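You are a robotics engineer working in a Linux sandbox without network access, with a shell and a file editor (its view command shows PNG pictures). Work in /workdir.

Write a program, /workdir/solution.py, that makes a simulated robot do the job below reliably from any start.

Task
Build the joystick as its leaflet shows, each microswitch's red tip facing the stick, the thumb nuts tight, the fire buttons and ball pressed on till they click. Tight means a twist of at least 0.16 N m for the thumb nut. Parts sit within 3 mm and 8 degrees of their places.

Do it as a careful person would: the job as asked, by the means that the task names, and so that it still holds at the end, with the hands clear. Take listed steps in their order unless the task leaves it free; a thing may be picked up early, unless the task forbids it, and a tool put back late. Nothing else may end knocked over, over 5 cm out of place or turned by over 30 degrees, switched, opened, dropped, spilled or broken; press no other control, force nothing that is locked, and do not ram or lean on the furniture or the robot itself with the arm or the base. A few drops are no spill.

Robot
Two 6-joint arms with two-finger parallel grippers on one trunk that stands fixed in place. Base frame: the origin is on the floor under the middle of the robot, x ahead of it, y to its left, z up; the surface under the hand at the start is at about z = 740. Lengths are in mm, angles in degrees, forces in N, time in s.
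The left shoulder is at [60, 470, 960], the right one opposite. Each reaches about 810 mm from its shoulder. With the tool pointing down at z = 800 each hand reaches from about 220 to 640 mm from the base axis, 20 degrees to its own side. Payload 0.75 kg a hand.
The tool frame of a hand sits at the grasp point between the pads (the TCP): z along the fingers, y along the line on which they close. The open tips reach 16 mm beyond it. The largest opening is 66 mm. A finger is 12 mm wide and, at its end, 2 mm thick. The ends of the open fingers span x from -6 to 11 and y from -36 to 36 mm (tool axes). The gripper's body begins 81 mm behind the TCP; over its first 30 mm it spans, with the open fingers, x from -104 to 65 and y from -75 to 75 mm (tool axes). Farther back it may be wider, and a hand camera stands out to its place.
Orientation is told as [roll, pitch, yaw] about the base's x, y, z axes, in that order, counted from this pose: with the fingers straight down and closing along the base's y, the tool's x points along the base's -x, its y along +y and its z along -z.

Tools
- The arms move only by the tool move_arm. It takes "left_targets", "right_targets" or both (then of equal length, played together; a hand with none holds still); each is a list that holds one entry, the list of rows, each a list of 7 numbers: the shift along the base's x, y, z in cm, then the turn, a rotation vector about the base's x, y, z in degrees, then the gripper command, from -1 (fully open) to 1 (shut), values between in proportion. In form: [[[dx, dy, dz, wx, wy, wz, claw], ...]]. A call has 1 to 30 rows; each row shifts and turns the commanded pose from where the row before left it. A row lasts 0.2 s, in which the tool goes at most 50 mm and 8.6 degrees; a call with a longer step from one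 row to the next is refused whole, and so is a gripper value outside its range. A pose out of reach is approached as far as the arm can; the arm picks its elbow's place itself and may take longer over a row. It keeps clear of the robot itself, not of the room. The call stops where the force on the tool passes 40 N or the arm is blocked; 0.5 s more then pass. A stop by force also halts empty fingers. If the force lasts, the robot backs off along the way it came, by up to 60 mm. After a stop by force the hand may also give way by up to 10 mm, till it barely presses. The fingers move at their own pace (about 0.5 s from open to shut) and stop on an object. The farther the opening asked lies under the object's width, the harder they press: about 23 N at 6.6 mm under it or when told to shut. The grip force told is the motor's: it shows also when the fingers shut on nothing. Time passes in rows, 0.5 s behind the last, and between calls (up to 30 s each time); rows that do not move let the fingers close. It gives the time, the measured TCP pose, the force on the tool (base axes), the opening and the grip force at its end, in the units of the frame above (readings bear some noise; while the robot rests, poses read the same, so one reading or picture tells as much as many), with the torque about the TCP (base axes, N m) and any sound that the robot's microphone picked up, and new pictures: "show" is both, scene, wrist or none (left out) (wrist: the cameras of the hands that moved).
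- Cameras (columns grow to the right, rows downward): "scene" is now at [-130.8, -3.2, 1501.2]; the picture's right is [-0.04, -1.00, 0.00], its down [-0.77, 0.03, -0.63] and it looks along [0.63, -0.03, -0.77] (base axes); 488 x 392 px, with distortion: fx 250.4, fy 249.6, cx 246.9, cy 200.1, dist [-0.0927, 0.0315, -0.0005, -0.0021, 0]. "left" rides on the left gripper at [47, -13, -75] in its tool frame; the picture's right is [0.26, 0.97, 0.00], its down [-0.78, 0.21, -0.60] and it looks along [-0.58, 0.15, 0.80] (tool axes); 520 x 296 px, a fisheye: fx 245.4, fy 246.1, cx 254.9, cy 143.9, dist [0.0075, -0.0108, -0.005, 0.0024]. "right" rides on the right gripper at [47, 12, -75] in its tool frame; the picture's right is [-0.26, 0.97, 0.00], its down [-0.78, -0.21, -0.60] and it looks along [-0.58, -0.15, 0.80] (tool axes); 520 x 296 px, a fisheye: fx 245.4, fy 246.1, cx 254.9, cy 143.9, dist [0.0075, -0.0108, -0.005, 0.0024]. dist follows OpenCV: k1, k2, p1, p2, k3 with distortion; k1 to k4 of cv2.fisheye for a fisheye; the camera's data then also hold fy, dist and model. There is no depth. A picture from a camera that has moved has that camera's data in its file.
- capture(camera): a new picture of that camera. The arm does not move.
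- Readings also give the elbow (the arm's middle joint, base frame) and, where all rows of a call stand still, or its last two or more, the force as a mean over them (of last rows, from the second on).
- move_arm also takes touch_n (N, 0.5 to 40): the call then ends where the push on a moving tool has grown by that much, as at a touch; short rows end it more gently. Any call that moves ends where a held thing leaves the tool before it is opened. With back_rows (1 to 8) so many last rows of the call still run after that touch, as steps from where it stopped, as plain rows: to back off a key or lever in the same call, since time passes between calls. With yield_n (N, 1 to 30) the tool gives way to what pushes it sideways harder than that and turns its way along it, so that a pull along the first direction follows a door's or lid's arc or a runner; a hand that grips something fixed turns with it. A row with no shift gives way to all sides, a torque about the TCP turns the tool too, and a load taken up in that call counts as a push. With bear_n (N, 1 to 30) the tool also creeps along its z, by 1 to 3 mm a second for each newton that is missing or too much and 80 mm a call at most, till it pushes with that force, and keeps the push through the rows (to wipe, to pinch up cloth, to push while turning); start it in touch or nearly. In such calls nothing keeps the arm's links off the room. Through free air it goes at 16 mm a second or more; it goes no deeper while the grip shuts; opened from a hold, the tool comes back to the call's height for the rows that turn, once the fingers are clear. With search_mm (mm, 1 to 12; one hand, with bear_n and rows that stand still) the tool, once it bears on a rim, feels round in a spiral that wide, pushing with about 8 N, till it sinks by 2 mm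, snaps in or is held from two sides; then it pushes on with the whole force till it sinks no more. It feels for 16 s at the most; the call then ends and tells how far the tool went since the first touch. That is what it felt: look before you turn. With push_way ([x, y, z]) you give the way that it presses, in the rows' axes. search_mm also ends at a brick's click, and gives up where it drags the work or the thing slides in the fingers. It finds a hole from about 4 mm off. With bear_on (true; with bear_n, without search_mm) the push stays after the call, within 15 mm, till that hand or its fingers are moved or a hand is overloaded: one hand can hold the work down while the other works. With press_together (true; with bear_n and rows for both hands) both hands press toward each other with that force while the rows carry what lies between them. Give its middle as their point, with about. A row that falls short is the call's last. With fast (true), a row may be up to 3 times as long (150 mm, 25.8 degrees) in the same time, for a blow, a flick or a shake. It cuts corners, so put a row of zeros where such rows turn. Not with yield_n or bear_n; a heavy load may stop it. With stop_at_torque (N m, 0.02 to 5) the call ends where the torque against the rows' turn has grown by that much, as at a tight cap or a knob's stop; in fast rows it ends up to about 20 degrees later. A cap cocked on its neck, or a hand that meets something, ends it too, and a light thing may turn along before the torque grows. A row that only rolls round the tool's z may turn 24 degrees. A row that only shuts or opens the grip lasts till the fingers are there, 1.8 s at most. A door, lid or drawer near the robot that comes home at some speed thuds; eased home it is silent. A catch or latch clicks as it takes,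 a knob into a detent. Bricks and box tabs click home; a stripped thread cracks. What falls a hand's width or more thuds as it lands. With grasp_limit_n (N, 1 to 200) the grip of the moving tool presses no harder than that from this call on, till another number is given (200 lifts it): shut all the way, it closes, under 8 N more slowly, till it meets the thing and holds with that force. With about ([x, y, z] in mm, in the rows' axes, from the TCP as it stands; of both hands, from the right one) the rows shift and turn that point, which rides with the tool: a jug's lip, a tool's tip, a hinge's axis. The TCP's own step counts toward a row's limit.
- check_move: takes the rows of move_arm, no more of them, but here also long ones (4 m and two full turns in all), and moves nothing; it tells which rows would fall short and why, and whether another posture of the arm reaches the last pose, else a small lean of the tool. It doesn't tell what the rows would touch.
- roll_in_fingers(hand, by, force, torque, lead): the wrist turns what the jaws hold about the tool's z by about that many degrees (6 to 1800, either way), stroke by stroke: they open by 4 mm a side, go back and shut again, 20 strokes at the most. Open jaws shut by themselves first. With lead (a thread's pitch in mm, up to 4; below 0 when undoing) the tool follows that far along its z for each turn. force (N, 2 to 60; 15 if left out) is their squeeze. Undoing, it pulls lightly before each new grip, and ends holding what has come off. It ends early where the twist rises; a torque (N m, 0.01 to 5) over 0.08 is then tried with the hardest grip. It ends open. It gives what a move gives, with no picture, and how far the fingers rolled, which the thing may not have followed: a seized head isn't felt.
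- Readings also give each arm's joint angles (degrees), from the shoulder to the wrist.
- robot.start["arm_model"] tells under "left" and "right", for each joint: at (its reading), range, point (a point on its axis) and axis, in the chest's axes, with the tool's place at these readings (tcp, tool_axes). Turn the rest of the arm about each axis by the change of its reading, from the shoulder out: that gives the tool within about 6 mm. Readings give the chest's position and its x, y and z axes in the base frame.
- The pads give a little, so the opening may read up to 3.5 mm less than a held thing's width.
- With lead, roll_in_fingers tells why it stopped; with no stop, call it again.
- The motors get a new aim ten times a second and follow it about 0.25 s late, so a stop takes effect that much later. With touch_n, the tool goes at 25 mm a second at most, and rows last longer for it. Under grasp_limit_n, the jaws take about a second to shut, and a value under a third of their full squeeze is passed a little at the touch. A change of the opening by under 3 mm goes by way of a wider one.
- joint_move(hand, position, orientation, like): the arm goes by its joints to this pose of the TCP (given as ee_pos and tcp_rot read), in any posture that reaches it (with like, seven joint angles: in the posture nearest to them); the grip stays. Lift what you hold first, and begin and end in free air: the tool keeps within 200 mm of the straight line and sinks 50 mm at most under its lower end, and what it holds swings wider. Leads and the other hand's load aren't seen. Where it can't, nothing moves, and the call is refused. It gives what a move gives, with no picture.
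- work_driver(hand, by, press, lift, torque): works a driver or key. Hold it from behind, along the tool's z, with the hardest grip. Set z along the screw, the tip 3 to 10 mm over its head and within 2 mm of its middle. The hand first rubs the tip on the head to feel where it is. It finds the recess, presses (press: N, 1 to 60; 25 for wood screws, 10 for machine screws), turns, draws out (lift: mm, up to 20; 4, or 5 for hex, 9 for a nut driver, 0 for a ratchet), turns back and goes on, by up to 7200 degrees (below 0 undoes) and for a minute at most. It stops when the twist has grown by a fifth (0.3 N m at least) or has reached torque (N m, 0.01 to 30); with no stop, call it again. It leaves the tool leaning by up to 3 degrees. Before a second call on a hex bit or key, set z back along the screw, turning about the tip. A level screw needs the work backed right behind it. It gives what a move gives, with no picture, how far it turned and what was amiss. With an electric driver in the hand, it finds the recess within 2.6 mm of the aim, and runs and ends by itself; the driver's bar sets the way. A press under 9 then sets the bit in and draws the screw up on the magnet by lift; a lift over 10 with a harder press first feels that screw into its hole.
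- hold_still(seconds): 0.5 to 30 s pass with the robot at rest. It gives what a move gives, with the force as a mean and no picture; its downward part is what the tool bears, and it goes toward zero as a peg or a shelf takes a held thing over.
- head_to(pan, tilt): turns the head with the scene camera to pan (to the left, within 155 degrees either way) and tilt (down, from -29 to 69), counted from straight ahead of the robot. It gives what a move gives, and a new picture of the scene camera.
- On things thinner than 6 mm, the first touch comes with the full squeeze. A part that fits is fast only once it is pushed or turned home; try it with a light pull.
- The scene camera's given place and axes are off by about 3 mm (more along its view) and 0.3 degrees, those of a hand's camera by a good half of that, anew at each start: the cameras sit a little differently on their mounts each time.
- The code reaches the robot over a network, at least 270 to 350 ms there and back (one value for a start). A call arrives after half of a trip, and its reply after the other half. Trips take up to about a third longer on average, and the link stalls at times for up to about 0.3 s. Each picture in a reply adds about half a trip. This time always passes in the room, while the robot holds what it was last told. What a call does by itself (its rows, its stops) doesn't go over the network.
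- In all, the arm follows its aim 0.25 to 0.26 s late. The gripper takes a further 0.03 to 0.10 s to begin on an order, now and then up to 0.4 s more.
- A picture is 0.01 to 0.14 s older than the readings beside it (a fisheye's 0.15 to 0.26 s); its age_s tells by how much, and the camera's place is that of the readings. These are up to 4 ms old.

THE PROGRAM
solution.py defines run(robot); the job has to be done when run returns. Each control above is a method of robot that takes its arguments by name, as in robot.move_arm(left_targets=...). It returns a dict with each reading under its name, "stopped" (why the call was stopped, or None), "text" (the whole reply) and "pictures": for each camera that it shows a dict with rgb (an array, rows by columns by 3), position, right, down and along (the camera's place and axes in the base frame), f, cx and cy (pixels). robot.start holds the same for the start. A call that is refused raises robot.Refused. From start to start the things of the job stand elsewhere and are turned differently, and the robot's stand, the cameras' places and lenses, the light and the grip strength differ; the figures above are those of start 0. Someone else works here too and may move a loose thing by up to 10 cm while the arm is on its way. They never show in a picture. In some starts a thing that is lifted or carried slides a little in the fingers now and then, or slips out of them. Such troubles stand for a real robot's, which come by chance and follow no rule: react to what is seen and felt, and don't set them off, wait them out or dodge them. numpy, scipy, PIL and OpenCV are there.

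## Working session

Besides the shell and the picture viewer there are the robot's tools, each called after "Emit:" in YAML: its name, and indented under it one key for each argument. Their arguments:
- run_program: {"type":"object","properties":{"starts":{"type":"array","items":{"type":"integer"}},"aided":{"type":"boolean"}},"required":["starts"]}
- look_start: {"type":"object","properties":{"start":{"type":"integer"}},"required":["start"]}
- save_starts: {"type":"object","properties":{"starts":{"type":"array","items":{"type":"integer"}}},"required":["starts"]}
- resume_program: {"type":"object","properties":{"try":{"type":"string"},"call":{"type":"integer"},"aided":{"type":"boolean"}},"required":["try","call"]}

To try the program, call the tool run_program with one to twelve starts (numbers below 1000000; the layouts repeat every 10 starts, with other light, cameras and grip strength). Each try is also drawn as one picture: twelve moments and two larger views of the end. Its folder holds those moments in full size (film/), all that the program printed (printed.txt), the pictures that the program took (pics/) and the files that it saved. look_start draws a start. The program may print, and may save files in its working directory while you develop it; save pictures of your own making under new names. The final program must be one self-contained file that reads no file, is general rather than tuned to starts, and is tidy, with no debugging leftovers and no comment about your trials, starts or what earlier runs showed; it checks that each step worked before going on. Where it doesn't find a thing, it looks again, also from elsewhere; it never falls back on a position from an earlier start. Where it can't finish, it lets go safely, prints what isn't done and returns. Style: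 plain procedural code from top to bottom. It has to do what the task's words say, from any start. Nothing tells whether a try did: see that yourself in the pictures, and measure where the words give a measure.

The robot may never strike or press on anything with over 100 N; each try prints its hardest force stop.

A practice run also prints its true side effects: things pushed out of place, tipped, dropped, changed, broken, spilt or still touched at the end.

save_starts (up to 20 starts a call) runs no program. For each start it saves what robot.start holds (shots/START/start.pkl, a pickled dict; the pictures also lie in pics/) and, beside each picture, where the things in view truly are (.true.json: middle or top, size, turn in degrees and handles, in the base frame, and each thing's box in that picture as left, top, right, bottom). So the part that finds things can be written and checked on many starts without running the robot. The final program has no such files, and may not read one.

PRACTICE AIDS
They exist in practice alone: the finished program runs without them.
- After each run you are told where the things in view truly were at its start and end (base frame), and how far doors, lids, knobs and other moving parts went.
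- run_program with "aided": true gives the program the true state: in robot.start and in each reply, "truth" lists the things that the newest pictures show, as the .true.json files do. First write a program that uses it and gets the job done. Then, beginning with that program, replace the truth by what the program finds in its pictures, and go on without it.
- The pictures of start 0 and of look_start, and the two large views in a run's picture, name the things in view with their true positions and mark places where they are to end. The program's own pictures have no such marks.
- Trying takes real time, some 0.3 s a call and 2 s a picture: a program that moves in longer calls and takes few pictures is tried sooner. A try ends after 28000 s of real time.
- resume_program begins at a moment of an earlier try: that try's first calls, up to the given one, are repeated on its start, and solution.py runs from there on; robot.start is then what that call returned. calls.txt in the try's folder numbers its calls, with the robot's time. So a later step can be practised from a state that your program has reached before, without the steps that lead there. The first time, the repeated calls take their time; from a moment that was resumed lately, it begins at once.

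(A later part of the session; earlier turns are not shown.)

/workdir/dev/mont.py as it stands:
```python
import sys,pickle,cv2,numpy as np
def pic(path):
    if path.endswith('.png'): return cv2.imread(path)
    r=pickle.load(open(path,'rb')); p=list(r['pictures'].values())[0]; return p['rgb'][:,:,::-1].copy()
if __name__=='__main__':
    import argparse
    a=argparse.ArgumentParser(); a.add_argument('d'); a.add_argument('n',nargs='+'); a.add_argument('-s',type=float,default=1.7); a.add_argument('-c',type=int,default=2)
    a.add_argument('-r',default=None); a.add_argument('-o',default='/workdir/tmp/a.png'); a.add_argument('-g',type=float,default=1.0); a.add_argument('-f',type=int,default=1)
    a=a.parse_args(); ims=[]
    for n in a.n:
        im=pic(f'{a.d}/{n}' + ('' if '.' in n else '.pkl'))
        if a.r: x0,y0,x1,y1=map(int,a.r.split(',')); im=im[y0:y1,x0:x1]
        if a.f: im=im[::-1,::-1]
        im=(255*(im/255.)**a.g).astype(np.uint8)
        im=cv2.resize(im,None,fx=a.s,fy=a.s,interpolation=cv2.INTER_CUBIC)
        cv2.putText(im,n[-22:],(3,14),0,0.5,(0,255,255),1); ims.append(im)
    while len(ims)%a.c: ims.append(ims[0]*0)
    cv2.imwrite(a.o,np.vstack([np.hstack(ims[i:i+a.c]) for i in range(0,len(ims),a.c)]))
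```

View /workdir/tmp/a.png

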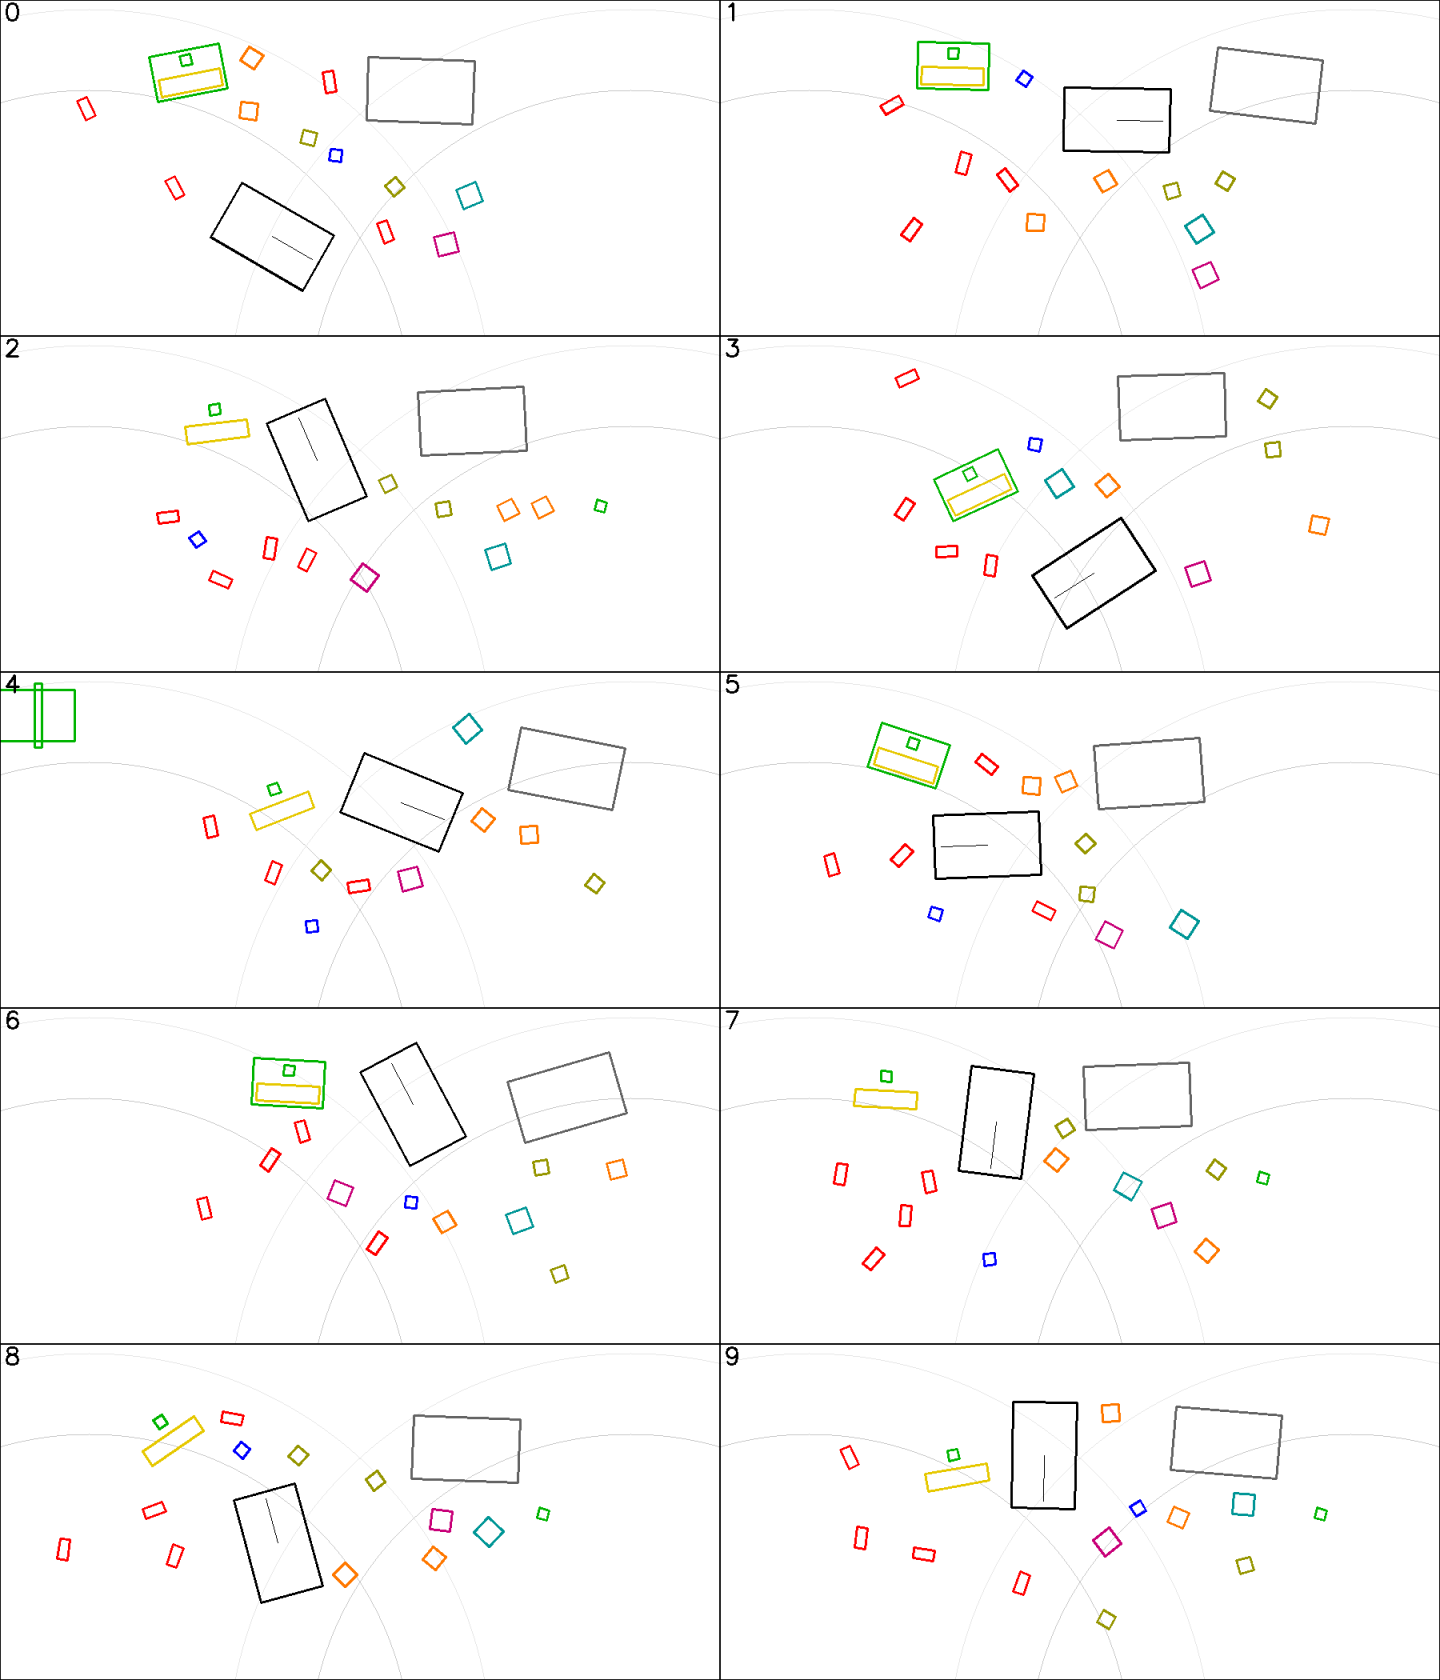

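View /workdir/tmp/b.png

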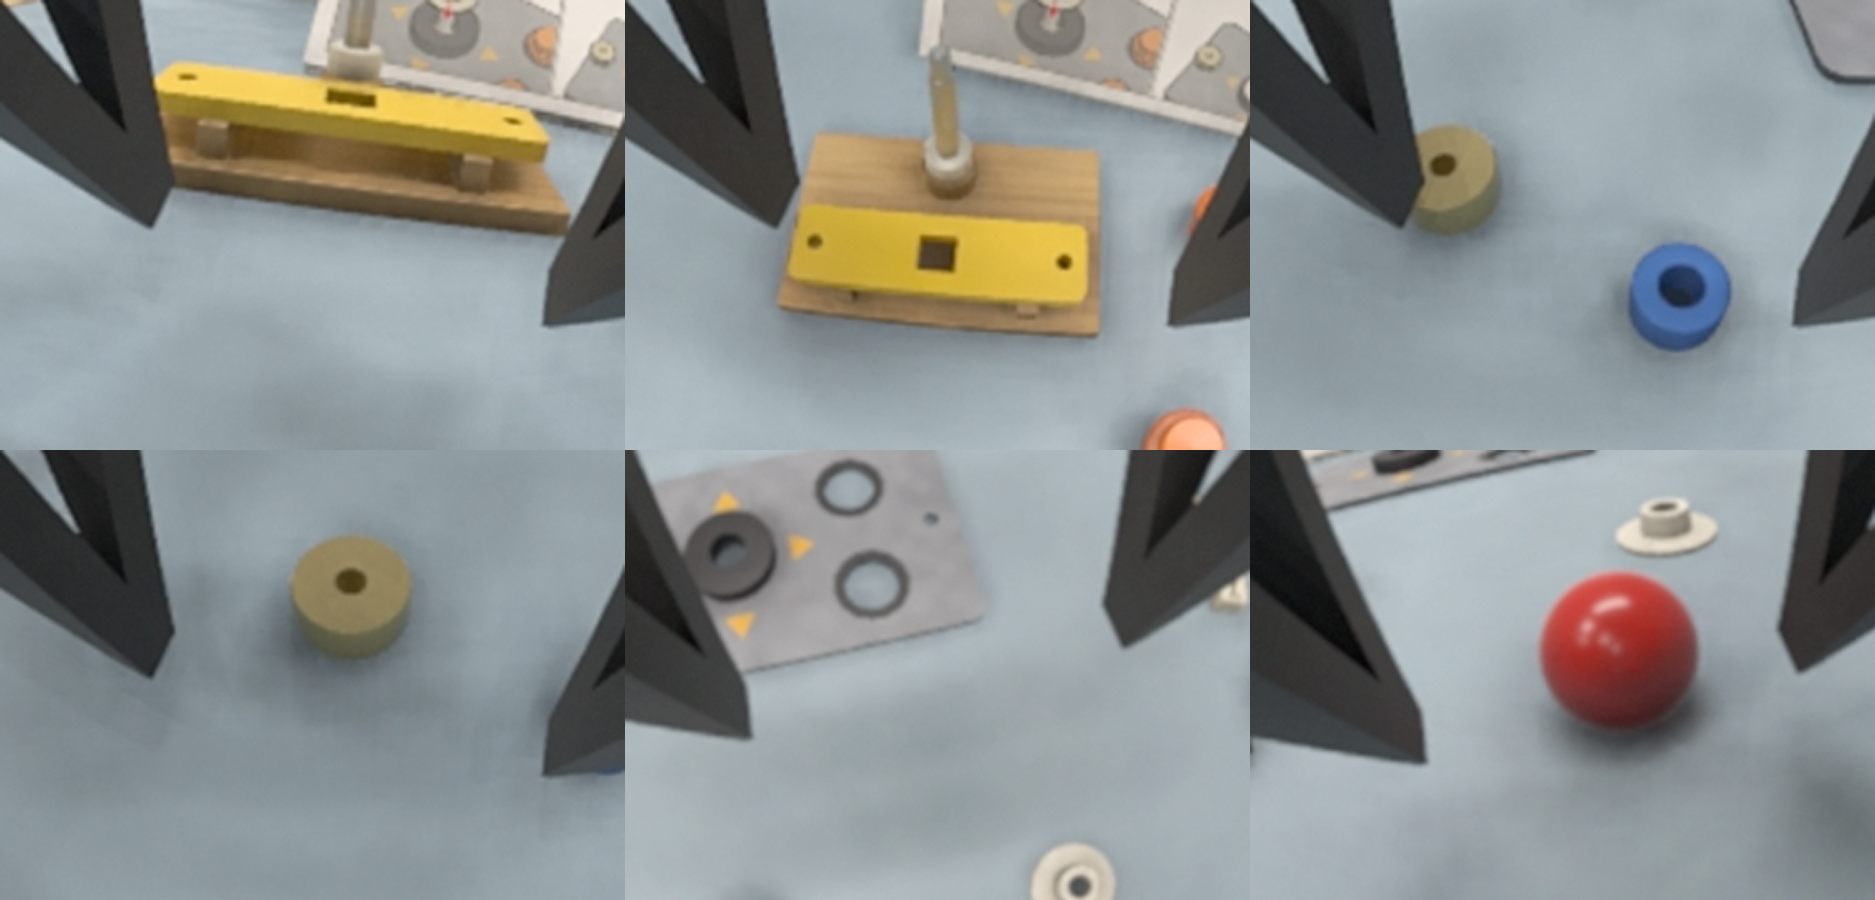

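```bash
cd /workdir; python3 dev/mont.py runs/004_start0 leaf1 leaf3 leaf4 leaf5 case1 case4 -s 1.7 -c 2; grep -n "allow a turn\|out of reach" runs/004_start0/printed.txt | head -3; head -c 1500 runs/009_start1/calls.txt
```

```text
1 4.3 s move_arm
2 7.1 s move_arm
3 8.1 s move_arm
4 9.2 s move_arm
5 10.2 s move_arm
6 11.2 s move_arm
7 12.2 s move_arm
8 13.3 s move_arm
9 14.3 s move_arm
10 15.3 s move_arm
11 16.4 s move_arm
12 17.4 s move_arm
13 18.5 s move_arm
14 19.5 s move_arm
15 20.6 s move_arm
16 21.6 s move_arm
17 22.6 s move_arm
18 23.8 s move_arm
19 24.9 s move_arm
20 25.9 s move_arm
21 26.9 s move_arm
22 27.9 s move_arm
23 28.9 s move_arm
24 30.0 s move_arm
25 31.1 s move_arm
26 32.1 s move_arm
27 33.1 s move_arm
28 34.1 s move_arm
29 35.2 s move_arm
30 36.9 s move_arm
31 38.5 s move_arm
32 40.2 s move_arm
33 41.8 s move_arm
34 43.5 s move_arm
35 45.1 s move_arm
36 46.8 s move_arm
37 48.4 s move_arm
38 50.0 s move_arm
39 51.7 s move_arm
40 53.3 s move_arm
41 54.9 s move_arm
42 56.6 s move_arm
43 58.2 s move_arm
44 59.9 s move_arm
45 61.5 s move_arm
46 63.1 s move_arm
47 64.8 s move_arm
48 66.4 s move_arm
49 68.0 s move_arm
50 69.1 s move_arm
51 70.1 s move_arm
52 71.3 s move_arm
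53 72.3 s move_arm
54 73.3 s move_arm
55 74.4 s move_arm
56 75.4 s move_arm
57 76.4 s move_arm
58 77.4 s move_arm
59 78.4 s move_arm
60 79.5 s move_arm
61 80.5 s move_arm
62 81.5 s move_arm
63 82.5 s move_arm
64 83.5 s move_arm
65 84.6 s move_arm
66 85.6 s move_arm
67 86.6 s move_arm
68 87.6 s move_arm
69 88.6 s move_arm
70 89.7 s move_arm
71 90.7 s move_arm
72 91.7 s move_arm
73 92.7 s move_arm
74 93.7 s move_arm
75 94.9 s move_arm
76 95.9 s move_arm
77 97.0 s move_arm
78 98.4 s move_arm
79 99.9 s move_arm
80 101.3 s m
```

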